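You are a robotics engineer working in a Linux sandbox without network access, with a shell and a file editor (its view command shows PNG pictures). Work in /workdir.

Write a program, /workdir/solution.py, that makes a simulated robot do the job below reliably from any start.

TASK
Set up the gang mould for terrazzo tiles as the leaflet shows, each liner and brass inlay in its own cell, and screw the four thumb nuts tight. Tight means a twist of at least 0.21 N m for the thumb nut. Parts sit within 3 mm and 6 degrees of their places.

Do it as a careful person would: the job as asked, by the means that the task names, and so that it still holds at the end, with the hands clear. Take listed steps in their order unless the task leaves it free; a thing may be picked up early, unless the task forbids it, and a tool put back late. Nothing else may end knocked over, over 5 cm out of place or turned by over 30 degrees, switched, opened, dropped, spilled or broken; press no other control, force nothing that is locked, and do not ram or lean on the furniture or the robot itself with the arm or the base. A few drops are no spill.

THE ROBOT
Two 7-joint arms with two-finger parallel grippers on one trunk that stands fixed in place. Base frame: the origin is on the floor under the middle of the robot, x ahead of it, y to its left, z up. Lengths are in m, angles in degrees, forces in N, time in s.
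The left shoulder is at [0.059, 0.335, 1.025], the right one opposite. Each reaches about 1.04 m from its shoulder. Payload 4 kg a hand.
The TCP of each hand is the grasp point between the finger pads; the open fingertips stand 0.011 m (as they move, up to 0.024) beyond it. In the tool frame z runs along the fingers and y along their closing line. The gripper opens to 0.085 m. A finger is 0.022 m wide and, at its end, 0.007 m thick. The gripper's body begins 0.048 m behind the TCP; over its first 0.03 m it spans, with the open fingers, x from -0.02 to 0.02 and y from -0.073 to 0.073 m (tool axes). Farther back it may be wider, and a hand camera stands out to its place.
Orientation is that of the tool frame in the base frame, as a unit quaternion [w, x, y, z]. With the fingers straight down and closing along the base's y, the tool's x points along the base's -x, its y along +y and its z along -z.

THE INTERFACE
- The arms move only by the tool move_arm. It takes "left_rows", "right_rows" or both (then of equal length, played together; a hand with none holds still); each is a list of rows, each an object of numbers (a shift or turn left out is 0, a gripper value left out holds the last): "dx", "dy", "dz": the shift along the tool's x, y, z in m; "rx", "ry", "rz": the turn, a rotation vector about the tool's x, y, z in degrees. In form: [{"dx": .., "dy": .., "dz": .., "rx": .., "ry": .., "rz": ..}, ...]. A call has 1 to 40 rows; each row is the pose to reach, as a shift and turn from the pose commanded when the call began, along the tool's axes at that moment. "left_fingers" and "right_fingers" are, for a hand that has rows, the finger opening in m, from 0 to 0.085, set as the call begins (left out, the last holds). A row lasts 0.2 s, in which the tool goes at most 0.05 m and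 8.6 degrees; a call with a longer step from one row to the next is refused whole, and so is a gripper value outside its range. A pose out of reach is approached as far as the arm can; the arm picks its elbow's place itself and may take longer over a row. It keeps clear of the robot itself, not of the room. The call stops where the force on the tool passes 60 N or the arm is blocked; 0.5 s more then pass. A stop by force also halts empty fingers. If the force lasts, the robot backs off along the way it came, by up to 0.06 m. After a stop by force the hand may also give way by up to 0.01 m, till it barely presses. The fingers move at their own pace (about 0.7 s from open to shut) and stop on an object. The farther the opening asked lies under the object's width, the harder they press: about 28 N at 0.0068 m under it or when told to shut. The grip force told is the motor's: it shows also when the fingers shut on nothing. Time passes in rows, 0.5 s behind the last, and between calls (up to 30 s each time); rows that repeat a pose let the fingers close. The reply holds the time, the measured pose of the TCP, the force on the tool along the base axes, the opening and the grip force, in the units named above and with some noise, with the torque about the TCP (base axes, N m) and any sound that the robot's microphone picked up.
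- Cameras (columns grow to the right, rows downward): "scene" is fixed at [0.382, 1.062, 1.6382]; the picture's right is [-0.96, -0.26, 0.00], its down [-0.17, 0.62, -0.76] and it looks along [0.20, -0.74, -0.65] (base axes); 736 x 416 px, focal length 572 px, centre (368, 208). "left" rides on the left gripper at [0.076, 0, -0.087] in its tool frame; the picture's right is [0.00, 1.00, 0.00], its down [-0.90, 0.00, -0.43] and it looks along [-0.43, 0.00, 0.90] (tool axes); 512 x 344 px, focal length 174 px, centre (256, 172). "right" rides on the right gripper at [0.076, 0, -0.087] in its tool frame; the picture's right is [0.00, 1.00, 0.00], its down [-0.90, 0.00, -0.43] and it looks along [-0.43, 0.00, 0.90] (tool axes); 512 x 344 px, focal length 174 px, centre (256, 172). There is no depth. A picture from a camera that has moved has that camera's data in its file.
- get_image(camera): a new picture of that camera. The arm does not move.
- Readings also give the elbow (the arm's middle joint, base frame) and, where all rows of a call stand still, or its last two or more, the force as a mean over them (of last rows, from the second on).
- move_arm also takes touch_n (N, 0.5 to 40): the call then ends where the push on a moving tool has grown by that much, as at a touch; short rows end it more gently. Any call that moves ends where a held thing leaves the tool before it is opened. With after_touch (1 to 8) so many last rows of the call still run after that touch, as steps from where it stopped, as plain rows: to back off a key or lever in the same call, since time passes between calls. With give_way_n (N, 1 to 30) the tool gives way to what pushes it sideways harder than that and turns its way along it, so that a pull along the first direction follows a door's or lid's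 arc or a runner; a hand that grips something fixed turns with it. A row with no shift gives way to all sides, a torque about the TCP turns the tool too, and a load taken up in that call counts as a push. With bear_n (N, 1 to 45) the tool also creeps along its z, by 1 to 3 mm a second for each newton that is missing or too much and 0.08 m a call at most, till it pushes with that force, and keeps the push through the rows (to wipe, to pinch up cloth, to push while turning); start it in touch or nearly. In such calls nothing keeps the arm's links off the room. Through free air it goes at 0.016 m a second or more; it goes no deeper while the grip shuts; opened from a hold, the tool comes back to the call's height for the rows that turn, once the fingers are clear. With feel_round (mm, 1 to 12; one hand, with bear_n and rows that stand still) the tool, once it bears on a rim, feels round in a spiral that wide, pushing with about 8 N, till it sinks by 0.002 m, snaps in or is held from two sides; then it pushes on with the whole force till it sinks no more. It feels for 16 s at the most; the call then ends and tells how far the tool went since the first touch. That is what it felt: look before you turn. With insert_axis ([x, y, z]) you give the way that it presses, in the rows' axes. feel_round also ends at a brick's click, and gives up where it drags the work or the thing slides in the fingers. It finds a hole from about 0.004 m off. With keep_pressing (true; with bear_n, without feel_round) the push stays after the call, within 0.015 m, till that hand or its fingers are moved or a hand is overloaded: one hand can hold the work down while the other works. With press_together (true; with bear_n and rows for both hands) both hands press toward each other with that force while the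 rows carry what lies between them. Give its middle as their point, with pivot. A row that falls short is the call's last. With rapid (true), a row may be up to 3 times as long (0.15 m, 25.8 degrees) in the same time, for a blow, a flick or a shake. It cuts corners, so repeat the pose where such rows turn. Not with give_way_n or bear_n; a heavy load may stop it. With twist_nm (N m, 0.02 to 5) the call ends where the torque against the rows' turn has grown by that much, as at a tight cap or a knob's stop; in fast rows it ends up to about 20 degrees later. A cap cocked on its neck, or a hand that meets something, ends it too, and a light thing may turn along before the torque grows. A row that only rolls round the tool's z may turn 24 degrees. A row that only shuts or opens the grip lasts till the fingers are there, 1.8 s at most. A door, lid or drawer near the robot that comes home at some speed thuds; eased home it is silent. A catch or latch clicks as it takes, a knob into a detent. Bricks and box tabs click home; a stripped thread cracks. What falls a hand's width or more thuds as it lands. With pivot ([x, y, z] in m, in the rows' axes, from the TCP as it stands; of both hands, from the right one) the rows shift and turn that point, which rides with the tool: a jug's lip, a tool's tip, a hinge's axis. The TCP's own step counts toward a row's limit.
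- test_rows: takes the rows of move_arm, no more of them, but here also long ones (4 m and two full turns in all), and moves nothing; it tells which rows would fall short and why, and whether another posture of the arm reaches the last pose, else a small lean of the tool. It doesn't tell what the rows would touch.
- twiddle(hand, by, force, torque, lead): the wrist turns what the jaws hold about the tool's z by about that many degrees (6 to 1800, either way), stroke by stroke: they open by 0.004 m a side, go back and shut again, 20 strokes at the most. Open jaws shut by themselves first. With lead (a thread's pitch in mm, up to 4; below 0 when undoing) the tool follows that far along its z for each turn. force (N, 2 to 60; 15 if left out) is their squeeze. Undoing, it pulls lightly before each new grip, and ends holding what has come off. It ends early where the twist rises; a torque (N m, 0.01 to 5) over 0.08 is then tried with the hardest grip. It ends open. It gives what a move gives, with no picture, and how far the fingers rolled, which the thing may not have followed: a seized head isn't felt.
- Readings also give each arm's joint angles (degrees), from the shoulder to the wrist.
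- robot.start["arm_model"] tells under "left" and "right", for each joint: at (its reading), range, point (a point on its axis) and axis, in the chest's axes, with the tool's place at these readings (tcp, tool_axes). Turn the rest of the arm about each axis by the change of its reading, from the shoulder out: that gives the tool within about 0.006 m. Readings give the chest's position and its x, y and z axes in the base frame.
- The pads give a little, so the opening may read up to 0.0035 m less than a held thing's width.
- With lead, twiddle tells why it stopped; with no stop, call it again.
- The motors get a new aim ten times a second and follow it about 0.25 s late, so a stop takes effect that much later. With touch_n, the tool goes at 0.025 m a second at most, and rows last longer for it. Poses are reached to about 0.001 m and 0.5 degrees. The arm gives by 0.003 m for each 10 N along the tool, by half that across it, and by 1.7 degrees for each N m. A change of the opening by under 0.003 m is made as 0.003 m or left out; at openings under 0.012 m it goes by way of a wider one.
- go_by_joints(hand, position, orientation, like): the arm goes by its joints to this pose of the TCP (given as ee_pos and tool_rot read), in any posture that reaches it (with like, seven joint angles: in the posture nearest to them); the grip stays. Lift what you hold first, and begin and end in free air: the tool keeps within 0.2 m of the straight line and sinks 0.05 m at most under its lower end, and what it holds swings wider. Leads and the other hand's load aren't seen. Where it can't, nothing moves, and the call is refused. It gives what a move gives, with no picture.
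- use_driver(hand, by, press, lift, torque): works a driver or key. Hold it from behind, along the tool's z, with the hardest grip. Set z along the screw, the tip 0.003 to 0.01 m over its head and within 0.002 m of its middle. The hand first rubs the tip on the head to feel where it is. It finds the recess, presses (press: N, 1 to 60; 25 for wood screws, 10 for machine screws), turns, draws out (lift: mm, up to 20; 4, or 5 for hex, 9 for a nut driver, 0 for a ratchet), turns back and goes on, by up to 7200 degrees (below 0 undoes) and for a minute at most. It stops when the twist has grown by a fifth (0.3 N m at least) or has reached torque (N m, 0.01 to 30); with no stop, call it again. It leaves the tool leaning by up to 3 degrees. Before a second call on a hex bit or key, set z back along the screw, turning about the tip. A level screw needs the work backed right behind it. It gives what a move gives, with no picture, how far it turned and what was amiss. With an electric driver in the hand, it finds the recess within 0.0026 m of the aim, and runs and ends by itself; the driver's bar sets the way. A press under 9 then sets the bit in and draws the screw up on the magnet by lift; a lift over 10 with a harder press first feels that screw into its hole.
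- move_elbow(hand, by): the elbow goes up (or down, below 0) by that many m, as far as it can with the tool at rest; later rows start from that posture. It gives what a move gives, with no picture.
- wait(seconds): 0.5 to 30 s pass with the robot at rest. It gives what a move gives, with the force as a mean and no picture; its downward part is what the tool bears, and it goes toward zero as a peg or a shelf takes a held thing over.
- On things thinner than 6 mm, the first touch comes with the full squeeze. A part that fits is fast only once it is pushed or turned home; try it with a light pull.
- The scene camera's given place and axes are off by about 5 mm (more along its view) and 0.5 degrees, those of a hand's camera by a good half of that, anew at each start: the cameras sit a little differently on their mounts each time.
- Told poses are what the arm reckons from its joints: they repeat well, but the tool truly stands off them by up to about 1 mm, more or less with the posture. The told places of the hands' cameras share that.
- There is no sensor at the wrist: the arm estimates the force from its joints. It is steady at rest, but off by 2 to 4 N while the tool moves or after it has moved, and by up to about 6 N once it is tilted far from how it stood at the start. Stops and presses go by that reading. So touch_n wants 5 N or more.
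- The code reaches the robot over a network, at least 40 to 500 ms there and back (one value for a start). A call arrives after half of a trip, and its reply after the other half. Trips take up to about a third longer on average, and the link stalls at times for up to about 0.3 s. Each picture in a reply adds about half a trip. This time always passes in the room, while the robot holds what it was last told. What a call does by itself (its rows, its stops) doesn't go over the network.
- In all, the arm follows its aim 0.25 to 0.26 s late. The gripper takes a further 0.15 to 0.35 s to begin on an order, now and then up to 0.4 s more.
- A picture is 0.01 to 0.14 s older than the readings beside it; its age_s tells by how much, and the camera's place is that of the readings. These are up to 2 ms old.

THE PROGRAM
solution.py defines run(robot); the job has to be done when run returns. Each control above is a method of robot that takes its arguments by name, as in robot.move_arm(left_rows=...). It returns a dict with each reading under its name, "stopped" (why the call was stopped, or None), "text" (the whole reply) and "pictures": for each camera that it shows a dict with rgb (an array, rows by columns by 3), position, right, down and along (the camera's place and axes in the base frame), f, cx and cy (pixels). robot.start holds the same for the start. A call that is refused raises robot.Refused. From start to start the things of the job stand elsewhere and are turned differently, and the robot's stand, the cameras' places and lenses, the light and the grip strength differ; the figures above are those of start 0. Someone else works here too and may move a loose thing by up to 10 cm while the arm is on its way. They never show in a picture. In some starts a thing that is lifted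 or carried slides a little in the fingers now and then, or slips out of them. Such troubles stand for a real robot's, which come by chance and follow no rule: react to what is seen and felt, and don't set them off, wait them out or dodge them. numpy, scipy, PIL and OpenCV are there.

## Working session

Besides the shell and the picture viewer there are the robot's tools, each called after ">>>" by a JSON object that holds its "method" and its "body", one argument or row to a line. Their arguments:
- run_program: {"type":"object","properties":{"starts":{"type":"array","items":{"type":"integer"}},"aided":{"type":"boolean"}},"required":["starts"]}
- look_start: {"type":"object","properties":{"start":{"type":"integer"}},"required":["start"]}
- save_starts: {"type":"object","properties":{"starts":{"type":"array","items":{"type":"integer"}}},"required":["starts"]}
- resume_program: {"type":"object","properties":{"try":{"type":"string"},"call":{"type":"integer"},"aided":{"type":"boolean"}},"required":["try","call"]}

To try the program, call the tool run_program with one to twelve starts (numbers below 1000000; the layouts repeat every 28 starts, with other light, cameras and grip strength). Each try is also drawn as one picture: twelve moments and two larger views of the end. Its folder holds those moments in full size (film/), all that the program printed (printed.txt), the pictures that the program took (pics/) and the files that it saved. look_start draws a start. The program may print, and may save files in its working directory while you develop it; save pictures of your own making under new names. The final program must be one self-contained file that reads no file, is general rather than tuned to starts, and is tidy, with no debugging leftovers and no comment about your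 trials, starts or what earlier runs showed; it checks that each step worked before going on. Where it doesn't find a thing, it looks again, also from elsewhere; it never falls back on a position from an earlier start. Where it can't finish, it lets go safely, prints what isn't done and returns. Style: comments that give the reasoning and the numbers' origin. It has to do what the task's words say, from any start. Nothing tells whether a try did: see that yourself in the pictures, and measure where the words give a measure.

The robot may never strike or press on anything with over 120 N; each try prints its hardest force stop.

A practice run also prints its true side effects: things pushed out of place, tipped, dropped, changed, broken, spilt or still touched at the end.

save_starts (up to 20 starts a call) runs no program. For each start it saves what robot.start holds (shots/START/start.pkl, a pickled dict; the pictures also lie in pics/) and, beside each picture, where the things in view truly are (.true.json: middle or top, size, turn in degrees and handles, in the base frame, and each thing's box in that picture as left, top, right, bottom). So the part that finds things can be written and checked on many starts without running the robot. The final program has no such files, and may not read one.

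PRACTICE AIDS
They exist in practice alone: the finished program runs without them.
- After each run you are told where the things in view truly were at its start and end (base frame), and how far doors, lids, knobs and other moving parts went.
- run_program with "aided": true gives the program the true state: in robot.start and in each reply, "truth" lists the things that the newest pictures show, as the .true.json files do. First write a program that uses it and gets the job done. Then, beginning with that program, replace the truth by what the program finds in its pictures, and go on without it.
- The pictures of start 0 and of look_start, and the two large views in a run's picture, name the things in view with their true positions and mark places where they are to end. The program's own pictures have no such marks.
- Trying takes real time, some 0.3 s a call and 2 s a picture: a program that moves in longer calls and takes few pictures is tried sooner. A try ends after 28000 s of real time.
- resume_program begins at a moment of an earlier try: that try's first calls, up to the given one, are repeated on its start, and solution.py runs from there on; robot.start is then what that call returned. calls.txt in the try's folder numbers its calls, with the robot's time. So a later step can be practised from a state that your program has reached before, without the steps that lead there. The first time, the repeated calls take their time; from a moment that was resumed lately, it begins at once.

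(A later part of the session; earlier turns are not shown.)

```bash
cd /workdir && ls && ls src dev runs && cat mk.sh && wc -l src/*.py && cat src/10_geometry.py src/20_models.py src/25_kinds.py
```

```text
brief.sh
cases.py
dev
ed.py
found.pkl
found_0.pkl
found_1.pkl
found_11.pkl
found_13.pkl
found_14.pkl
found_19.pkl
found_2.pkl
found_22.pkl
found_24.pkl
found_3.pkl
found_7.pkl
found_8.pkl
geo.py
h1.pkl
h2.pkl
held.pkl
m0.pkl
m0l.pkl
mk.sh
mont.py
o1.txt
o2.txt
off.py
p1.py
p2.py
p3.py
p4.py
p5.py
p6.py
pad.pkl
pics
rp.sh
runs
shots
solution.py
src
src_029b
start0
t1.py
t10.py
t11.py
t12.py
t13.py
t14.py
t15.py
t16.py
t17.py
t18.py
t19.py
t2.py
t20.py
t21.py
t22.py
t23.py
t24.py
t25.py
t26.py
t27.py
t28.py
t29.py
t3.py
t30.py
t31.py
t32.py
t33.py
t34.py
t35.py
t36.py
t4.py
t40.py
t41.py
t42.py
t43.py
t44.py
t45.py
t46.py
t47.py
t48.py
t49.py
t5.py
t50.py
t51.py
t52.py
t53.py
t54.py
t55.py
t56.py
t57.py
t58.py
t59.py
t6.py
t60.py
t61.py
t62.py
t63.py
t7.py
t70.py
t71.py
t72.py
t73.py
t74.py
t8.py
t9.py
tr.sh
truth.py
v
dev:
drop.py
e1.py
e10.py
e11.py
e12.py
e13.py
e14.py
e2.py
e3.py
e4.py
e5.py
e6.py
e7.py
e8.py
e9.py
explib.py
full.py
par.py
rec.py

runs:
002_start1
004_start0
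005_start0
006_start0
007_start0
008_start0
008_start1
008_start2
008_start3
009_start11
009_start13
009_start14
009_start19
009_start22
009_start24
009_start7
009_start8
010_start24
010_start8
011_start0
012_start0
013_start0
014_start0
015_start0
016_start0
017_start0
018_start0
019_start0
020_start0
020_start7
021_start0
021_start7
022_start7
023_start0
023_start1
023_start2
023_start3
023_start7
023_start8
024_start8
025_start2
026_start2
027_start2
028_start2
029_start11
029_start13
029_start2
029_start3
029_start7
029_start8
030_start0
030_start7
030_start8

src:
10_geometry.py
20_models.py
25_kinds.py
30_vision.py
35_find.py
37_strays.py
40_arms.py
50_plan.py
55_seats.py
60_bench.py
70_job.py
cd /workdir; cat src/*.py dev/rec.py "$@" > solution.py; python3 -c "import ast;ast.parse(open('solution.py').read())"
   212 src/10_geometry.py
   137 src/20_models.py
    95 src/25_kinds.py
   280 src/30_vision.py
   223 src/35_find.py
   174 src/37_strays.py
   203 src/40_arms.py
   310 src/50_plan.py
    63 src/55_seats.py
   197 src/60_bench.py
   511 src/70_job.py
  2405 total
import functools
import itertools

import cv2
import numpy as np
from scipy.spatial import ConvexHull, KDTree
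from scipy.spatial.transform import Rotation

MM = 0.001
DEG = np.pi / 180
X, Y, Z = np.eye(3)


# ---------------------------------------------------------------------------
# Poses (4 x 4 matrices)
# ---------------------------------------------------------------------------

def shift(x=0.0, y=0.0, z=0.0):
    pose = np.eye(4)
    pose[:3, 3] = x, y, z
    return pose


def turn(axis, degrees):
    pose = np.eye(4)
    pose[:3, :3] = Rotation.from_rotvec(np.asarray(axis, float) * degrees * DEG).as_matrix()
    return pose


def flat(x, y, z, yaw):
    return shift(x, y, z) @ turn(Z, yaw)


def inv(pose):
    out = np.eye(4)
    out[:3, :3] = pose[:3, :3].T
    out[:3, 3] = -pose[:3, :3].T @ pose[:3, 3]
    return out


def apply(pose, points):
    return np.asarray(points, float) @ pose[:3, :3].T + pose[:3, 3]


def from_step(step):
    """The pose for a step: a shift in m and a rotation vector in radians."""
    pose = shift(*step[:3])
    pose[:3, :3] = Rotation.from_rotvec(step[3:]).as_matrix()
    return pose


def to_step(pose):
    return np.r_[pose[:3, 3], Rotation.from_matrix(pose[:3, :3]).as_rotvec()]


def apart(a, b):
    """Distance in m and angle in degrees between two poses."""
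    step = to_step(inv(a) @ b)
    return np.linalg.norm(step[:3]), np.linalg.norm(step[3:]) / DEG


def yaw_of(pose):
    return np.arctan2(pose[1, 0] - pose[0, 1], pose[0, 0] + pose[1, 1]) / DEG


def tilt_of(pose):
    return np.arccos(np.clip(pose[2, 2], -1, 1)) / DEG


def askew(pose):
    """More tilted than a bar that has tipped over a batten of its rack."""
    return tilt_of(pose) > 8


def levelled(pose):
    return flat(*pose[:3, 3], yaw_of(pose))


def raised(pose, height):
    return shift(z=height) @ pose


def wrap(degrees, period=360.0):
    return (degrees + period / 2) % period - period / 2


def unit(v):
    return v / np.maximum(np.linalg.norm(v, axis=-1, keepdims=True), 1e-12)


# ---------------------------------------------------------------------------
# Shapes: convex solids (what blocks a view or a finger) and edges (what a
# picture shows)
# ---------------------------------------------------------------------------

class Solid:
    """The convex hull of some points. One may look through it along its `bore`, another solid."""

    def __init__(self, corners, bore=None):
        self.corners, self.bore = np.asarray(corners, float), bore
        planes = ConvexHull(self.corners).equations
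        planes = planes[np.unique(planes.round(6) + 0.0, axis=0, return_index=True)[1]]
        self.normals, self.offsets = planes[:, :3], planes[:, 3]
        self.middle = (self.corners.min(0) + self.corners.max(0)) / 2
        self.radius = np.linalg.norm(self.corners - self.middle, axis=1).max()

    def moved(self, pose):
        return Solid(apply(pose, self.corners), self.bore and self.bore.moved(pose))

    def gap(self, points):
        """How far the points are outside (below zero: inside)."""
        return (points @ self.normals.T + self.offsets).max(-1)

    def span(self, eye, points, grow):
        """Where sight lines enter and leave the solid, as shares of the way from the eye to the points."""
        start = self.normals @ eye + self.offsets - grow
        slope = (points - eye) @ self.normals.T
        at = -start / np.where(np.abs(slope) < 1e-12, 1e-12, slope)
        return np.where(slope < 0, at, 0.0).max(1), np.where(slope >= 0, at, 1.0).min(1).clip(max=1.0)

    def hides(self, eye, points):
        """Which points the solid hides from the eye. It is shrunk a little, so as not to hide its own edges."""
        enters, leaves = self.span(eye, points, -0.25 * MM)
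        first, last = self.bore.span(eye, points, 0.25 * MM) if self.bore else (1.0, 0.0)
        return (enters < leaves) & ((enters < first) | (leaves > last))


def wire(solid, spacing):
    """Points along a solid's edges and diagonals."""
    ends = solid.corners[ConvexHull(solid.corners).simplices]
    shares = np.linspace(0, 1, int(2 * solid.radius / spacing) + 2)[:, None, None, None]
    points = (ends * shares + np.roll(ends, 1, 1) * (1 - shares)).reshape(-1, 3)
    points = np.r_[solid.corners, points]
    return points[np.unique((points / spacing).round(), axis=0, return_index=True)[1]]


def rectangle(length, width, x=0.0, y=0.0):
    return np.array([(-1, -1), (1, -1), (1, 1), (-1, 1)]) * (length / 2, width / 2) + (x, y)


def polygon(radius, corners=24, x=0.0, y=0.0, first=0.0):
    a = first * DEG + np.arange(corners) * 2 * np.pi / corners
    return radius * np.c_[np.cos(a), np.sin(a)] + (x, y)


def prism(outline, low, high):
    return [(x, y, z) for x, y in outline for z in (low, high)]


class Shape:
    """A part's model. It is described in mm and kept in m."""

    SPACING = 1.5  # mm between edge samples: about two pixels from close by

    def __init__(self):
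        self.solids, self.middles, self.radii = [], np.zeros((0, 3)), np.zeros(0)
        # per sample: point, direction, the normals of the two faces that meet
        # there, the length that it stands for, and 1 if it shows only as a contour
        self.samples = np.zeros((0, 14))
        self.vague = []   # the solids that show edges which the model leaves out

    def edge(self, a, b, face_a, face_b, contour=False):
        a, b = np.asarray(a, float), np.asarray(b, float)
        length = np.linalg.norm(b - a)
        count = max(1, int(round(length / self.SPACING)))
        points = a + np.outer((np.arange(count) + 0.5) / count, b - a)
        rest = np.r_[unit(b - a), face_a, face_b, length / count * MM, contour]
        self.samples = np.r_[self.samples, np.c_[points * MM, np.tile(rest, (count, 1))]]

    def rim(self, outline, z, face=Z, inward=False):
        """The edge where walls along an anticlockwise outline meet a level face."""
        for a, b in zip(outline, np.roll(outline, -1, 0)):
            wall = unit(np.array([b[1] - a[1], a[0] - b[0], 0.0]))
            self.edge((*a, z), (*b, z), face, -wall if inward else wall)
        return self

    def walls(self, outline, low, high, smooth=False):
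        """The upright edges of a prism; those of a round one show only as its contour."""
        sides = np.roll(outline, -1, 0) - outline
        normals = unit(np.c_[sides[:, 1], -sides[:, 0], np.zeros(len(sides))])
        for i, corner in enumerate(outline):
            self.edge((*corner, low), (*corner, high), normals[i - 1], normals[i], smooth)
        return self

    def add(self, solid):
        self.solids.append(solid)
        self.middles, self.radii = np.r_[self.middles, [solid.middle]], np.r_[self.radii, solid.radius]
        return self

    def lump(self, corners):
        """A convex solid of which only the room that it takes matters."""
        return self.add(Solid(np.asarray(corners, float) * MM))

    def solid(self, outline, low, high):
        return self.lump(prism(outline, low, high))

    def block(self, outline, low, high, smooth=False):
        self.rim(outline, high).rim(outline, low, -Z).walls(outline, low, high, smooth)
        return self.solid(outline, low, high)

    def hole(self, diameter, x, y, z):
        return self.rim(polygon(diameter / 2, 16, x, y), z, inward=True)

    def join(self, other, pose):
        """Add another shape's edges and solids at a pose."""
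        samples = other.samples.copy()
        samples[:, :12] = (samples[:, :12].reshape(-1, 4, 3) @ pose[:3, :3].T).reshape(-1, 12)
        samples[:, :3] += pose[:3, 3]
        self.samples = np.r_[self.samples, samples]
        for solid in other.solids:
            self.add(solid.moved(pose))
        return self


# ---------------------------------------------------------------------------
# The hand
# ---------------------------------------------------------------------------

CAMERA = shift(0.076, 0.0, -0.087) @ turn(Y, -25.45) @ turn(Z, 90)   # in the tool frame
PAD = (22, 37.5)   # mm: width and length of a finger's pad


def tip_ahead(opening):
    """How far the fingertips stand beyond the TCP: they swing on 57.5 mm links."""
    sideways = 0.037 - (0.0854 - opening) / 2
    return 0.011 + np.sqrt(0.0575 ** 2 - sideways ** 2) - 0.044


@functools.cache
def hand_at(opening):
    """The gripper and its camera in the tool frame, at an opening in whole mm."""
    tip, half = tip_ahead(opening * MM) / MM, opening / 2
    hand = Shape().lump(prism(rectangle(40, 76), -80, -52))
    for s in (-1, 1):
        hand.lump(prism(rectangle(22, 7, 0, s * (half + 3.5)), tip - PAD[1], tip))
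        back = [(x, y, tip - z) for x in (-11, 11) for y, z in ((3, 13), (7.5, 13))]
        back += [(x, y, tip - z) for x in (-14, 14) for y, z in ((3, 38), (21, 34), (32, 50), (3, 52))]
        link = [(x, y, tip - z) for x in (-19.5, 19.5) for y, z in ((1, 44), (32, 48))]
        link += [(x, y - half, z) for x in (-19.5, 19.5)
                 for y, z in ((7, -78), (max(68, half + 32), -85))]
        for corners in (back, link):
            hand.lump([(x, s * (half + y), z) for x, y, z in corners])
    hand.in_view = list(hand.solids)
    hand.lump(prism(polygon(39, 12), -300, -82))
    return hand.lump(prism(rectangle(72, 46, 70, 0), -130, -76))


def hand_shape(opening):
    return hand_at(int(round(opening / MM)))


def pad_edges(opening):
    """The edges of the two pads that the hand's camera sees, as measured in its pictures."""
    pads, tip, half = Shape(), tip_ahead(opening) / MM, opening / 2 / MM
    for s in (-1, 1):
        for a, b in (((9.9, 2, -2.6), (9.9, 6.5, -2.6)), ((9.9, 2, -37), (9.9, 6.5, -37)),
                     ((9.9, 7.2, -2.5), (9.9, 7.2, -35.5)), ((9.9, 1.8, -3.5), (9.9, 1.8, -34.5)),
                     ((7, 0.7, 1.05), (-9, 0.7, 1.05)), ((-12.4, 0.7, -4.5), (-12.4, 0.7, -33.5))):
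            pads.edge(*[(x, s * (half + y), tip + z) for x, y, z in (a, b)], X, X)
    return pads.samples


# ---------------------------------------------------------------------------
# The parts. Sizes (mm) are measured in close pictures; every part's frame lies
# in the middle of its foot, with z up.
# ---------------------------------------------------------------------------

PLATE, SIDE, STRAP, LINER, BOSS, INLAY, NUT = 11, 28, 8, 9, 15, 19, 14   # heights
STUD_TOP, PIN_TOP = 55, 36.5
TOP = PLATE + SIDE + STRAP   # where the nuts bear
STUDS = [(x, y) for y in (-50, 50) for x in (-87, 87)]
PITCH = 58              # from cell to cell
PIN_Y, BOSS_Y = 24, -8
BAR = (256, 30.2)       # outline of the sides and the straps
HOLE = 8.5              # diameter of all holes
HUB = 4                 # a nut's teeth begin this far above its foot
CELLS = {"red": -1.5, "blue": -0.5, "green": 0.5, "yellow": 1.5}   # leaflet, pins away
FORMS = {"red": "round", "blue": "square", "yellow": "hexagon"}
BOSSES = {"red": 28.1, "blue": 24.6, "yellow": 26.7}   # widths across the flats


def form(name, width, y=0.0):
    """The outline of a boss or an inlay, by its width across the flats."""
    corners, first = {"round": (24, 0), "square": (4, 45), "hexagon": (6, 30)}[name]
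    return polygon(width / 2 / np.cos(np.pi / corners), corners, 0, y, first)


def base_shape():
    shape = Shape().block(rectangle(279.4, 149.4), 0, PLATE)
    for x, y in STUDS:
        shape.block(polygon(3.7, 12, x, y), PLATE, STUD_TOP, smooth=True)
    for cell in CELLS.values():
        shape.block(polygon(4, 12, cell * PITCH, PIN_Y), PLATE, PIN_TOP, smooth=True)
    return shape


def side_shape():
    """The slots face +y."""
    corners, face, floor = rectangle(*BAR), BAR[1] / 2, 9.5
    slots = [(slot * PITCH + x, y) for slot in (2, 1, 0, -1, -2)
             for x, y in ((4.3, face), (4.3, floor), (-4.3, floor), (-4.3, face))]
    outline = np.r_[corners[:3], slots, corners[3:]]
    shape = Shape().rim(outline, SIDE).rim(outline, 0, -Z).walls(outline, 0, SIDE)
    shape.solid(rectangle(BAR[0], face + floor, 0, (floor - face) / 2), 0, SIDE)
    for low, high in ((-128, -120.3), (-111.7, -62.3), (-53.7, -4.3)):
        for s in (-1, 1):
            shape.solid(rectangle(high - low, BAR[1], s * (low + high) / 2), 0, SIDE)
    for x, _ in STUDS[:2]:
        shape.hole(HOLE, x, 0, SIDE)
    return shape


def strap_shape():
    shape = Shape().block(rectangle(*BAR), 0, STRAP)
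    for x, _ in STUDS[:2]:
        shape.hole(HOLE, x, 0, STRAP)
    return shape


def liner_shape(colour):
    shape = Shape().block(rectangle(48.2, 68.2), 0, LINER).hole(HOLE, 0, PIN_Y, LINER)
    if colour in FORMS:
        return shape.block(form(FORMS[colour], BOSSES[colour], BOSS_Y), LINER, BOSS, colour == "red")
    # Green has rounded ribs instead, whose edges seem to shift with the light.
    shape.vague = shape.solid(rectangle(44, 44, 0, -9), LINER, 11).solids[-1:]
    return shape


def inlay_shape(name):
    """A tube. Inside, its wall fades into the shadow at its foot, which so seems a little wider."""
    outer = {"round": 34, "square": 30, "hexagon": 32.4}[name]
    shape = Shape().block(form(name, outer), 0, INLAY, name == "round")
    shape.solids[0].bore = Shape().solid(form(name, outer - 4), 0, INLAY).solids[0]
    return shape.rim(form(name, outer - 5), INLAY, inward=True).rim(form(name, outer - 4), 0, inward=True)


def divider_shape():
    shape = Shape().block(rectangle(78.8, 7.7), 0, 27).block(rectangle(32.5, 7.7), 27, 41)
    x, _, z = shape.samples[:, :3].T / MM
    shape.samples = shape.samples[(abs(x) > 16.3) | (abs(z - 27) > 0.1)]   # tab and body are flush
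    return shape


def nut_shape():
    """A star of twelve teeth on a low hub."""
    teeth, gaps = polygon(15.4, 12), polygon(13.1, 12, first=15)
    star = np.stack([teeth, gaps], 1).reshape(-1, 2)
    shape = Shape().rim(star, NUT).rim(star, HUB, -Z).hole(HOLE, 0, 0, NUT)
    return shape.solid(polygon(13.5, 12), HUB, NUT).solid(polygon(7, 8), 0, HUB)


class Kind:
    """A sort of part: its model, colour and count, and the turn that leaves it looking the same."""

    def __init__(self, name, shape, colour, count, period):
        self.name, self.shape, self.colour, self.count, self.period = name, shape, colour, count, period
        self.corners = np.concatenate([solid.corners for solid in shape.solids])
        # Points scattered through the body: each must show the part's colour.
        scatter = np.random.default_rng(0).uniform(self.corners.min(0), self.corners.max(0), (900, 3))
        inside = np.min([solid.gap(scatter) for solid in shape.solids], 0) < -1.0 * MM
        self.body = scatter[inside][:40]
        self.size = np.ptp(self.corners, axis=0)
        self.middle = self.size * (0, 0, 0.5)
        self.skin = np.concatenate([wire(solid, self.size.max() / 14) for solid in shape.solids])
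        self.hull, self.reversible = Solid(self.corners), colour in ("white", "brass") or name == "strap"
        self.rivals = [self]   # the kinds that only a close look tells from this one


BASE = Kind("base", base_shape(), "grey", 1, 360)
SIDES = Kind("slotted side", side_shape(), "white", 2, 360)
STRAPS = Kind("strap", strap_shape(), "grey", 2, 180)
DIVIDERS = Kind("divider", divider_shape(), "grey", 5, 180)
NUTS = Kind("thumb nut", nut_shape(), "dark", 4, 30)
LINERS = {colour: Kind(colour + " liner", liner_shape(colour), colour, 1, 360) for colour in CELLS}
INLAYS = {colour: Kind(name + " inlay", inlay_shape(name), "brass", 1,
                       {"round": 0, "square": 90, "hexagon": 60}[name])
          for colour, name in FORMS.items()}
for inlay in INLAYS.values():
    inlay.rivals = list(INLAYS.values())

# The boards on which the parts are laid out (taken to reach into the bench, so that a depth
# in them counts from their top). The rack has two battens; each divider stands in a cradle.
TRAY = Kind("board", Shape().solid(rectangle(280, 240), -20, 9), "wood", 1, 180)
LINER_TRAY = Kind("liner board", Shape().solid(rectangle(100, 310), -20, 9), "wood", 1, 180)
RACK = Kind("rack", Shape().solid(rectangle(280, 240), -20, 9).solid(rectangle(11, 228, -52), 9, 17)
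            .solid(rectangle(11, 228, 52), 9, 17), "wood", 1, 180)
CRADLE = Kind("cradle", Shape().solid(rectangle(60, 4, 0, 6.5), 0, 8).solid(rectangle(60, 4, 0, -6.5), 0, 8),
              "wood", 5, 180)

TABLE, FRONT = 0.740, 0.502          # the bench's top and its near edge
BOARD = TABLE + 9 * MM               # the top of the boards


def rested(kind, pose, level):
    """The pose, raised or lowered till the part's lowest corner is on a level."""
    return raised(pose, level - apply(pose, kind.corners)[:, 2].min())


class Thing:
    def __init__(self, kind, pose, sure=True):
        self.kind, self.pose = kind, pose
        self.sure = sure   # False while it takes a look from all sides to tell how it lies

    @property
    def middle(self):
        return apply(self.pose, self.kind.middle)


class Room:
    """Everything that a hand could run into."""

    # Behind the parts stand the leaflet, which leans back, and a cloth: hands keep out.
    BACK = Shape().lump([(x + lean, y, z) for x in (915, 1400) for y in (-900, 900)
                         for lean, z in ((0, 785), (100, 1100))])

    def __init__(self, things):
        placed = [(thing.kind.shape, thing.pose) for thing in things] + [(self.BACK, np.eye(4))]
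        self.planes, boxes = [], []
        for shape, pose in placed:
            for solid in shape.solids:
                self.planes.append(np.c_[solid.normals, solid.offsets] @ inv(pose))
                corners = apply(pose, solid.corners)
                boxes.append((corners.min(0) - 0.01, corners.max(0) + 0.01))
        self.lows, self.highs = np.swapaxes(boxes, 0, 1)

    def gaps(self, points):
        """How far each point is from the nearest thing, up to 10 mm."""
        shape, points = points.shape[:-1], points.reshape(-1, 3)
        gaps = np.minimum(points[:, 2] - TABLE, 0.01)
        for i in np.flatnonzero(((self.lows < points.max(0)) & (self.highs > points.min(0))).all(1)):
            near = np.flatnonzero(((points > self.lows[i]) & (points < self.highs[i])).all(1))
            planes = self.planes[i]
            gaps[near] = np.minimum(gaps[near], (points[near] @ planes[:, :3].T + planes[:, 3]).max(1))
        return gaps.reshape(shape)

    def bears(self, kind, pose):
        """Whether a part can rest in this pose: sunk into nothing, and borne on all sides."""
        points = apply(pose, kind.skin)
        gaps = self.gaps(points)
        feet = (points[gaps < 3 * MM, :2] / MM).astype(np.float32)
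        if gaps.min() < -4 * MM or not len(feet):
            return False
        middle = apply(pose, kind.middle)[:2] / MM
        return cv2.pointPolygonTest(cv2.convexHull(feet), middle.tolist(), True) > -4
```

```bash
cd /workdir && cat src/30_vision.py src/35_find.py
```

```text
# ---------------------------------------------------------------------------
# Pictures, and fitting a model's edges to them
# ---------------------------------------------------------------------------

# Colours are told apart relative to the bench's wood, which takes out the light and
# the camera's cast. Each is a box in (red over blue, green over both, brightness),
# all as logarithms; brass is the wall's colour or the dark inside of an inlay.
COLOURS = {
    "wood": [((-0.2, -0.12, -1.2), (0.4, 0.12, 0.5))],
    "white": [((-0.6, -0.2, 0.18), (-0.16, 0.15, 9))],
    "grey": [((-0.7, -0.2, -1.7), (-0.17, 0.15, 0.15))],
    "dark": [((-0.7, -0.3, -9), (-0.15, 0.2, -0.42)), ((-0.7, -0.3, -9), (0.15, 0.2, -1.2))],
    "blue": [((-9, -0.3, -9), (-0.72, 0.2, 9))],
    "green": [((-9, 0.2, -9), (0.15, 9, 9))],
    "red": [((0.25, -9, -9), (9, -0.3, 9))],
    "yellow": [((0.2, 0.13, -0.6), (9, 9, 9))],
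    "brass": [((0.42, -0.2, -9), (9, 9, -0.3)), ((-9, -9, -9), (9, 9, -1.9))],
    "black": [((-9, -9, -9), (9, 9, -1.9))],
}


class View:
    """One picture of a hand camera, with what is needed to measure in it."""

    def __init__(self, picture, lens, opening):
        self.rgb = np.ascontiguousarray(picture["rgb"], np.uint8)
        self.focal = picture["f"]
        self.centre = np.array([picture["cx"], picture["cy"]]) - 0.5  # pixel middles
        axes = np.column_stack([picture["right"], picture["down"], picture["along"]])
        self.told = shift(*picture["position"])
        self.told[:3, :3] = Rotation.from_matrix(axes).as_matrix()
        self.tool = self.told @ inv(CAMERA)   # finer than the rounded quaternion
        self.lens, self.opening = lens, opening
        smooth = cv2.GaussianBlur(self.rgb.astype(np.float32), (0, 0), 0.6)
        self.slopes = np.concatenate([cv2.Sobel(smooth, cv2.CV_32F, i, 1 - i, scale=1 / 8)
                                      for i in (1, 0)], 2).astype(np.float16)
        self.size = np.array(self.rgb.shape[1::-1])

    def free(self):
        """The pixels that the hand leaves free; its model is coarse, so it is grown by three."""
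        hand = self.outline(hand_shape(self.opening).in_view, self.tool)
        return cv2.dilate(hand, np.ones((7, 7))) == 0

    @property
    def camera(self):
        return self.told @ self.lens.mount

    @property
    def eye(self):
        return self.camera[:3, 3]

    def project(self, points):
        local = apply(inv(self.camera), points)
        return self.focal * local[..., :2] / np.maximum(local[..., 2:], 1e-3) + self.centre

    def on_level(self, pixels, z):
        """Where the sight lines through these pixels meet the height z."""
        flat_rays = (np.asarray(pixels, float) - self.centre) / self.focal
        rays = np.concatenate([flat_rays, np.ones_like(flat_rays[..., :1])], -1)
        rays = rays @ self.camera[:3, :3].T
        return self.eye + rays * ((z - self.eye[2]) / np.minimum(rays[..., 2:], -1e-3))

    def pick(self, image, pixels, *layer):
        """The image's values at the nearest pixels; zero at and beyond its border."""
        column, row = np.moveaxis(pixels.round().astype(int), -1, 0)
        width, height = self.size
        inside = (column > 2) & (row > 2) & (column < width - 3) & (row < height - 3)
        return image[(*layer, row * inside, column * inside)] * inside

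    def outline(self, solids, pose):
        """A mask of the pixels that these solids cover."""
        mask = np.zeros(self.rgb.shape[:2], np.uint8)
        for solid in solids:
            corners = np.clip(self.project(apply(pose, solid.corners)), -5000, 5000)
            cv2.fillConvexPoly(mask, cv2.convexHull(corners.round().astype(np.int32)), 1)
        return mask

    def tones(self):
        red, green, blue = cv2.split(np.log(cv2.GaussianBlur(self.rgb, (0, 0), 0.7) + np.float32(8)))
        return cv2.merge([red - blue, green - (red + blue) / 2, (red + green + blue) / 3])

    def masks(self):
        tones = self.tones() - self.lens.wood
        return {name: sum(cv2.inRange(tones, *box) // 255 for box in boxes) > 0
                for name, boxes in COLOURS.items()}

    def crests(self):
        """For eight directions: how clear an edge runs through each pixel, from 0 to 255."""
        slopes, layers = self.slopes.astype(np.float32), []
        grid = np.stack(np.meshgrid(*map(np.arange, self.size)), -1).astype(np.float32)
        normals = polygon(1, 16)[:8].astype(np.float32)
        steep = [np.linalg.norm(slopes[..., :3] * x + slopes[..., 3:] * y, axis=-1) for x, y in normals]
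        for i, across in enumerate(steep):
            ahead, behind = (cv2.remap(across, grid + s * normals[i], None, cv2.INTER_LINEAR)
                             for s in (1, -1))
            peak = (across >= np.maximum(ahead, behind)) & (across > 1.5 * steep[i - 4])
            layers.append(peak * (across > Matches.FAINT) * across / (across + Matches.CLEAR))
        return (np.array(layers) * 255).astype(np.uint8)

    def ridges(self):
        """The crests, widened by a pixel on each side for a coarse search."""
        return np.array([cv2.add(cv2.dilate(layer, np.ones((3, 3))) // 2, cv2.blur(layer, (3, 3)))
                         for layer in self.crests])

    def ridge_at(self, pixels, normals):
        """How clearly edges with these normals show at the pixels, from 0 to 1."""
        layer = np.round(np.arctan2(normals[..., 1], normals[..., 0]) / np.pi * 8).astype(int) % 8
        return self.pick(self.ridges, pixels, layer) / 255

    def hidden(self, points, things):
        """Which points lie off the picture, behind the hand or behind (shape, pose) things."""
        hidden, camera = ~self.pick(self.free, self.project(points)), self.eye
        for shape, pose in things:
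            back = inv(pose)
            eye, local = apply(back, camera), apply(back, points)
            rays, ways = unit(local - eye), shape.middles - eye
            near = (ways ** 2).sum(1) - (rays @ ways.T) ** 2 < shape.radii ** 2
            for i in np.flatnonzero(near.any(0)):
                some = near[:, i] & ~hidden
                hidden[some] = shape.solids[i].hides(eye, local[some])
        return hidden

    def edges_of(self, shape, pose, others=()):
        """The samples of a shape's edges that this picture should show."""
        samples = shape.samples
        sight = unit(apply(inv(pose), self.eye) - samples[:, :3])
        a, b = (samples[:, 6:9] * sight).sum(1), (samples[:, 9:12] * sight).sum(1)
        samples = samples[np.where(samples[:, 13] > 0, a * b < 0, np.maximum(a, b) > 0.03)]
        return samples[~self.hidden(apply(pose, samples[:, :3]), [(shape, pose), *others])]

    def lay(self, samples, pose):
        """Pixel, normal and length in pixels of edge samples."""
        pixels = self.project(apply(pose, samples[:, :3]))
        ahead = self.project(apply(pose, samples[:, :3] + samples[:, 3:6] * samples[:, 12:13]))
        along = ahead - pixels
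        return pixels, unit(along)[:, ::-1] * (1, -1), np.linalg.norm(along, axis=1)

    def contrast(self, pixels, normals):
        """The change of colour per pixel across an edge, and that along it."""
        low = np.clip(pixels.min((0, 1)).astype(int) - 2, 0, self.size - 4)
        high = np.maximum(pixels.max((0, 1)).astype(int) + 4, low + 4)
        slopes = self.slopes[low[1]:high[1], low[0]:high[0]].astype(np.float32)
        where = (pixels - low).astype(np.float32)
        dx, dy = (cv2.remap(slopes[..., i:i + 3], where, None, cv2.INTER_CUBIC) for i in (0, 3))
        nx, ny = normals[..., :1], normals[..., 1:]
        across = np.linalg.norm(dx * nx + dy * ny, axis=-1)
        along = np.linalg.norm(dx * ny - dy * nx, axis=-1)
        return across, along


class Lens:
    """What is learnt about one camera: its true pose, seen from its told one, and its cast."""

    def __init__(self):
        self.mount, self.wood = np.eye(4), None

    def learn_wood(self, views):
        """Bare wood is the commonest warm, fairly bright tone in pictures of the bench."""
        tones = np.concatenate([view.tones()[:170:3, 130:380:3].reshape(-1, 3) for view in views])
        warm = (tones[:, 0] > 0.12) & (tones[:, 0] < 0.8) & (np.abs(tones[:, 1]) < 0.15)
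        bright = tones[:, 2] > np.percentile(tones[warm, 2], 15)
        self.wood = np.median(tones[warm & bright], 0)


class Matches:
    """The edges that a picture shows near a model's edges, up to three for each sample."""

    STEP = 0.5      # pixels between the points of a profile
    FAINT = 3.0     # grey levels per pixel: about what grain and wood figure give
    CLEAR = 10.0    # an edge of this contrast counts half

    def __init__(self, view, samples, pose, reach):
        self.view, self.samples = view, samples
        self.pixels, self.normals, length = view.lay(samples, pose)
        self.length = np.minimum(length, 3.0)
        offsets = np.arange(-reach - self.STEP, reach + 1.5 * self.STEP, self.STEP)
        normals = self.normals[:, None]
        across, along = view.contrast(self.pixels[:, None] + normals * offsets[:, None], normals)
        before, here, after = across[:, :-2], across[:, 1:-1], across[:, 2:]
        peak = (here > before) & (here >= after) & (here > self.FAINT)
        peak &= here > 1.5 * along[:, 1:-1]
        where = offsets[1:-1] + self.STEP * 0.5 * (before - after) / np.minimum(
            before - 2 * here + after, -1e-6)
        strength = np.where(peak, here / (here + self.CLEAR), 0.0)
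        best = np.argsort(-strength, axis=1)[:, :3]
        self.strength = np.take_along_axis(strength, best, 1)
        self.offset = np.take_along_axis(np.where(peak, where, 0.0), best, 1)

    def errors(self, pose, scale):
        """Points, their misses in pixels, and weights that fade out beyond the scale."""
        points = apply(pose, self.samples[:, :3])
        moved = ((self.view.project(points) - self.pixels) * self.normals).sum(1)
        miss = moved[:, None] - self.offset
        weight = self.strength * np.exp(-0.5 * (miss / scale) ** 2)
        rows, best = np.arange(len(miss)), weight.argmax(1)
        return points, miss[rows, best], weight[rows, best] * self.length

    def gradient(self, points):
        """How each miss changes as its point moves in the room."""
        local = apply(inv(self.view.camera), points)
        depth = local[:, 2:]
        outward = (self.normals * local[:, :2]).sum(1, keepdims=True) / depth
        return (np.c_[self.normals, -outward] * self.view.focal / depth) @ self.view.camera[:3, :3].T


def lever(points, gradient, frame):
    """Change of the misses with a small step of the points in the given frame."""
    local, pull = apply(inv(frame), points), gradient @ frame[:3, :3]
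    return np.c_[pull, np.cross(local, pull)]


def spread(x, y, z, rx, ry, rz):
    """Standard deviations of a pose along and about its own axes, from mm and degrees."""
    return np.array([x * MM, y * MM, z * MM, rx * DEG, ry * DEG, rz * DEG])


# Neighbouring samples of an edge err together, so a pixel of edge tells far less
# than its own scatter suggests; this weighs the picture against what is known.
PIXEL_NOISE = 1.0


class Fit:
    """A pose with the share of the model's visible edge length that the pictures confirm."""

    def __init__(self, pose, support=0.0, length=0.0):
        self.pose, self.support, self.length = pose, support, length


def fit_shape(shape, start, views, loose, others=(), reaches=(3, 2, 1.5), axes=np.eye(4), first=None):
    """Fit a pose to the pictures, within the deviations `loose` from the start along the shape's `axes`.

    Edges are sought within `reaches` pixels, in turn, beginning from the start or a `first` guess.
    """
    pose, matches = start if first is None else first, []
    for reach in reaches:
        seen = [(view, view.edges_of(shape, pose, others)) for view in views]
        matches = [Matches(view, samples, pose, reach) for view, samples in seen if len(samples)]
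        for scale in np.array([0.6, 0.45, 0.3, 0.3]) * reach:
            normal = np.diag(loose ** -2.0)
            pull = -to_step(inv(start @ axes) @ pose @ axes) / loose ** 2
            for match in matches:
                points, miss, weight = match.errors(pose, scale)
                rate = lever(points, match.gradient(points), pose @ axes)
                weight = weight / max(PIXEL_NOISE, scale) ** 2
                normal = normal + rate.T @ (rate * weight[:, None])
                pull = pull - rate.T @ (miss * weight)
            pose = pose @ axes @ from_step(np.linalg.solve(normal, pull)) @ inv(axes)
    length = sum(match.length.sum() for match in matches)
    support = sum(match.errors(pose, 0.7)[2].sum() for match in matches)
    return Fit(pose, support / max(length, 1.0), length)


def fit_mount(views):
    """Find the camera's true place on its mount from where it sees the open finger pads."""
    lens, prior = views[0].lens, spread(1.6, 1.6, 3, 0.2, 0.2, 0.2) ** -2.0   # its usual error
    # The pads have parallel edges a few pixels apart, so all likely shifts are tried first.
    steps = np.arange(-7, 7.1, 0.7) * MM
    offsets, score = np.array(list(itertools.product(steps, steps, 1.5 * steps[::2]))), 0.0
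    for view in views:
        samples = pad_edges(view.opening)
        points = apply(view.tool, samples[:, :3]) - (offsets @ view.told[:3, :3].T)[:, None]
        score += view.ridge_at(view.project(points), view.lay(samples, view.tool)[1]).mean(1)
    lens.mount = shift(*offsets[score.argmax()])
    for reach in (2, 1.5, 1.5):
        matches = [Matches(view, pad_edges(view.opening), view.tool, reach) for view in views]
        for scale in np.array([0.6, 0.45, 0.3, 0.3]) * reach:
            normal, pull = np.diag(prior), -prior * to_step(lens.mount)
            for match in matches:
                points, miss, weight = match.errors(match.view.tool, scale)
                rate = -lever(points, match.gradient(points), match.view.camera)
                weight = weight / max(PIXEL_NOISE, scale) ** 2
                normal = normal + rate.T @ (rate * weight[:, None])
                pull = pull - rate.T @ (miss * weight)
            lens.mount = lens.mount @ from_step(np.linalg.solve(normal, pull))


# ---------------------------------------------------------------------------
# Finding parts: colour says where to try, the edges say what lies there and how
# ---------------------------------------------------------------------------

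LEVELS = (TABLE, BOARD, BOARD + 8 * MM)   # the third is the rack's battens
BENCH = np.array([(0.49, -0.72), (0.95, 0.76)])   # the part of it that the hands can reach
CELL = 2 * MM                        # grid of the colour maps
FOUND = 0.14                         # least merit of a true find
STANDING = spread(3, 3, 1, 0.05, 0.05, 6)   # doubts about a first guess, and about a part seen before
LEANING = spread(3, 3, 1.5, 6, 6, 6)
KNOWN = spread(3, 3, 0.3, 0.05, 0.05, 6)
HABIT = 1.15                         # how much better a new reading must fit than the old one


def level_grid(area, z):
    xs, ys = (np.arange(low, high, CELL) for low, high in area.T)
    return np.stack([*np.meshgrid(xs, ys), np.full((len(ys), len(xs)), z)], -1)


def nearness(view, points):
    """Near pictures count most: they are the sharpest and show the least sheen."""
    return ((points - view.eye) ** 2).sum(-1) ** -3


def colour_map(colour, views, area, z):
    """For each place at height z, the share of the pictures that show this colour there."""
    points = level_grid(area, z)
    hits, total = np.zeros((2, *points.shape[:2]), np.float32)
    for view in views:
        pixels = view.project(points)
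        weight = view.pick(view.free, pixels) * nearness(view, points)
        hits += weight * view.pick(view.masks[colour], pixels)
        total += weight
    return hits / np.maximum(total, 1.0), points


def footprint(kind, yaw):
    """A filter that answers 1 to a patch with the kind's outline and nothing around it."""
    half = int(np.hypot(*kind.size[:2]) / 2 / CELL) + 6
    corners = apply(turn(Z, yaw), kind.corners)[:, :2] / CELL + half
    inside = np.zeros((2 * half + 1,) * 2, np.uint8)
    cv2.fillConvexPoly(inside, cv2.convexHull(corners.round().astype(np.int32)), 1)
    ring = cv2.dilate(inside, np.ones((11, 11))) - cv2.dilate(inside, np.ones((3, 3)))
    return (inside / inside.sum() - 0.7 * ring / ring.sum()).astype(np.float32)


def guesses(kind, views, area, count, taken=()):
    """Level poses at which the kind's colour fills its outline, best first."""
    oblong = kind.size[:2].max() > 1.3 * kind.size[:2].min()
    yaws = np.arange(0, 180, max(3.0, 0.6 / kind.size[:2].max())) if oblong else [0.0]
    top = PLATE * MM if kind is BASE else kind.size[2] * (1.0 if kind.size[0] > 0.2 else 0.7)
    levels = [TABLE] if kind is BASE else LEVELS[::2] if kind.size[0] > 0.2 else [BOARD]
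    peaks = None
    for level in levels:
        seen, points = colour_map(kind.colour, views, area, level + top)
        for other, pose in taken:
            local = apply(inv(pose), points)[..., :2]
            seen[(np.abs(local) < other.size[:2] / 2 + 2 * MM).all(-1)] = 0
        for yaw in yaws:
            score = cv2.filter2D(seen, -1, footprint(kind, yaw), borderType=cv2.BORDER_CONSTANT)
            layer = np.stack([score, np.full_like(score, yaw), np.full_like(score, level)], -1)
            peaks = layer if peaks is None else np.where(layer[..., :1] > peaks[..., :1], layer, peaks)
    poses = []
    while len(poses) < count and peaks[..., 0].max() > 0.25:
        at = np.unravel_index(peaks[..., 0].argmax(), seen.shape)
        poses.append(flat(*points[at][:2], peaks[at][2], peaks[at][1]))
        local = apply(inv(poses[-1]), points)[..., :2]
        peaks[(np.abs(local) < 0.7 * kind.size[:2] + 3 * MM).all(-1), 0] = 0
    return poses


def best_views(kind, pose, views, count):
    """The pictures that show the most of a part's edges; of one hand, as the two differ a little."""
    lengths = [view.lay(view.edges_of(kind.shape, pose), pose)[2].sum() for view in views]
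    good = [views[i] for i in np.argsort(lengths)[::-1] if lengths[i] > 0.12 * max(lengths)]
    return [view for view in good if view.lens is good[0].lens][:count]


def merit(kind, fit, views, others):
    """A fit's support, lowered where the pictures show other colours or edges within its outline."""
    sums = np.array([1, 1, 1.5e5, 2e5])   # as if ten pixels of edge had been seen, for parts that are hemmed in
    for view in views:
        outline = view.outline(kind.shape.solids, fit.pose)
        free = view.free & (view.outline(kind.shape.vague, fit.pose) == 0)
        for shape, pose in others:
            if pose[2, 3] + shape.middles[:, 2].max() > fit.pose[2, 3]:
                free &= (view.outline(shape.solids, pose) == 0)
        drawn = np.zeros_like(outline)
        samples = view.edges_of(kind.shape, fit.pose, others)
        for share in np.linspace(-0.5, 0.5, 5):
            points = samples[:, :3] + share * samples[:, 3:6] * samples[:, 12:13]
            column, row = view.project(apply(fit.pose, points)).round().astype(int).clip(0, view.size - 1).T
            drawn[row, column] = 1
        covered, near = (outline > 0) & view.free, (cv2.dilate(outline, np.ones((7, 7))) > 0) & free
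        edges, explained = view.crests[:, near].max(0) ** 2.0, cv2.dilate(drawn, np.ones((3, 3)))[near]
        sums += (view.masks[kind.colour][covered].sum(), covered.sum(), edges @ explained, edges.sum())
    return fit.support * min(1.0, 0.2 + sums[0] / sums[1]) * sums[2] / sums[3]


def attitudes(kind, guess):
    """The ways in which a part may lie at a guessed place, in groups of like poses."""
    long = kind.size[0] > 0.1
    if kind.period < 180:
        yaws = np.arange(0, max(kind.period, 1), 10)
    else:
        yaws = [flip + off * (1.5 if long else 4) for flip in range(0, kind.period, 180)
                for off in range(-2, 3)]
    middle = apply(guess, kind.middle)
    turns = [turn(Z, yaw_of(guess) + yaw) for yaw in yaws]
    for level in {BASE: [TABLE], DIVIDERS: [BOARD]}.get(kind, LEVELS[::2] if long else LEVELS[:2]):
        yield [shift(*middle[:2], level) @ spin for spin in turns]
    if kind in (SIDES, STRAPS):   # a bar that lies off centre tips over one of the rack's battens
        yield [shift(*middle[:2], LEVELS[2]) @ spin @ turn(Y, lean) for lean in (-5, 5) for spin in turns]
    # A small part may lean, with its low edge on the bench and its foot on a board's edge.
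    for lean in () if kind.size[0] > 0.07 else (13,) if kind.size[0] > 0.04 else (19, 30, 42):
        poses = [shift(*middle[:2]) @ turn(axis, lean) @ shift(*-kind.middle) @ spin
                 for axis in (X, -X, Y, -Y) for spin in turns]
        yield [rested(kind, pose, TABLE) for pose in poses]


def lattice(first, second, reach=(9, 9)):
    """Shifts along two directions, 1.5 mm apart, up to so many mm."""
    steps = [np.arange(-far, far + 0.1, 1.5) * MM for far in reach]
    return np.array(list(itertools.product(*steps))) @ [first, second]


def sweep(kind, poses, offsets, views, others):
    """The poses, each at its best offset by the edges and the colour under the model, best first."""
    scores = []
    for pose in poses:
        edges, colour, lengths = np.zeros(len(offsets)), 0.0, 1e-6
        for view in views:
            samples = view.edges_of(kind.shape, pose, others)
            if not len(samples):
                continue
            _, normals, length = view.lay(samples, pose)
            count = 150 if kind.size[0] > 0.1 else 70
            some = np.linspace(0, len(samples) - 1, count).astype(int)
            pixels = view.project(apply(pose, np.r_[samples[some, :3], kind.body]) + offsets[:, None])
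            free = view.pick(view.free, pixels)
            ridges = view.ridge_at(pixels[:, :count], normals[some]) * free[:, :count]
            hits = view.pick(view.masks[kind.colour], pixels[:, count:]) * free[:, count:]
            edges += length.sum() * ridges.mean(1)
            colour += length.sum() * hits.sum(1) / np.maximum(free[:, count:].sum(1), 1)
            lengths += length.sum()
        scores.append(edges / lengths * (0.3 + colour / lengths))
    return [shift(*offsets[scores[i].argmax()]) @ poses[i] for i in np.argsort(-np.max(scores, 1))]


def settle(kind, start, views, others, room, doubt):
    """Fit a resting part from a start, within a doubt along the room's axes. Gives merit and pose."""
    axes = inv(start) @ shift(*apply(start, kind.middle))
    fit = fit_shape(kind.shape, start, views, doubt * (1, 1, 1, 1, 1, 1 if kind.period or askew(start) else 0.01), others, axes=axes)
    score, pose = merit(kind, fit, views, others), fit.pose
    if doubt is LEANING:   # it has more freedom to match by chance
        score *= 0.93 if tilt_of(pose) > 0.55 * tilt_of(start) else 0.0
    else:
        pose = shift(*apply(pose, kind.middle)) @ turn(Z, yaw_of(pose @ inv(start))) @ inv(axes)
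    # Depth is what pictures tell worst: slide along the sight line till the lowest corner is on a level.
    sight, low = pose[:3, 3] - views[0].eye, apply(pose, kind.corners)[:, 2].min()
    rise = min(np.r_[LEVELS, apply(start, kind.corners)[:, 2].min()] - low, key=abs)
    pose = shift(*sight * rise / sight[2]) @ pose
    return score * (0.6 if room and not room.bears(kind, pose) else 1.0), pose


def best(finds):
    return max(finds, key=lambda find: find[0])


def identify(kind, guess, views, others, room):
    """The best pose of a kind of part near a guessed one, with its merit."""
    views, finds = best_views(kind, guess, views, 3), [(0.0, guess)]
    for poses in attitudes(kind, guess) if views else ():
        finds += [settle(kind, pose, views, others, room, LEANING if tilt_of(pose) > 1 else STANDING)
                  for pose in sweep(kind, poses, lattice(X, Y), views, others)[:2]]
    return best(finds)


def follow_up(kind, pose, view, others, room):
    """A resting part's pose in a new picture. A bar moved along itself looks much the same."""
    along = unit(pose[:3, 0] * (1, 1, 0)) if kind.size[0] > 0.1 else X
    offsets = lattice(along, np.cross(Z, along), (105 if kind.size[0] > 0.1 else 9, 9))
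    score, near = settle(kind, pose, [view], others, room, KNOWN)
    swept = sweep(kind, [pose], offsets, [view], others)[0]
    return best([(score * HABIT, near), settle(kind, swept, [view], others, room, KNOWN)])


def find_board(kind, load, views):
    """The pose of the board under these points: its rim is a step up in the wood's brightness."""
    reach = kind.size[:2] + 0.02
    points = level_grid(np.array([load.mean(0)[:2] - reach, load.mean(0)[:2] + reach]), BOARD)
    steps, total = np.zeros((2, 2, *points.shape[:2]), np.float32)
    for view in views:
        pixels, tones = view.project(points), view.tones() - view.lens.wood
        wood = view.free & (cv2.inRange(tones, *COLOURS["wood"][0]) > 0)
        bright = view.pick(tones[..., 2], pixels)
        weight = view.pick(wood, pixels) * nearness(view, points)
        for axis in (0, 1):
            both = np.minimum(np.roll(weight, 1, 1 - axis), np.roll(weight, -1, 1 - axis))
            step = np.roll(bright, -1, 1 - axis) - np.roll(bright, 1, 1 - axis)
            steps[axis] += both * np.clip(step, -0.15, 0.15)
            total[axis] += both
    steps /= np.maximum(total, 1.0)
    finds = []
    half = int(np.hypot(*kind.size[:2]) / 2 / CELL) + 2
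    for yaw in np.arange(-8, 8.1, 0.7):
        corners = apply(turn(Z, yaw), np.c_[rectangle(*kind.size[:2]), np.zeros(4)])[:, :2]
        score = 0.0
        for i, (axis, sign) in enumerate(((1, 1), (0, -1), (1, -1), (0, 1))):
            line = np.zeros((2 * half + 1,) * 2, np.uint8)
            ends = ((corners[[i, (i + 1) % 4]] / CELL + half) * 16).round().astype(int)
            cv2.line(line, *map(tuple, ends.tolist()), 255, 1, cv2.LINE_AA, 4)
            edge = cv2.filter2D(sign * steps[axis], -1, line / np.float32(line.sum()))
            score = score + np.sqrt(np.maximum(edge, 0))   # four fair edges beat one strong one
        for point in load:
            local = apply(turn(Z, -yaw), point - points)[..., :2]
            score += 0.3 / len(load) * (np.abs(local) < kind.size[:2] / 2 + 0.015).all(-1)
        score[points[..., 0] - kind.size[0] / 2 < FRONT + 0.015] = 0   # not the bench's own edge
        at = np.unravel_index(score.argmax(), score.shape)
        finds.append((score[at], flat(*points[at][:2], TABLE, yaw)))
    return best(finds)[1]
```

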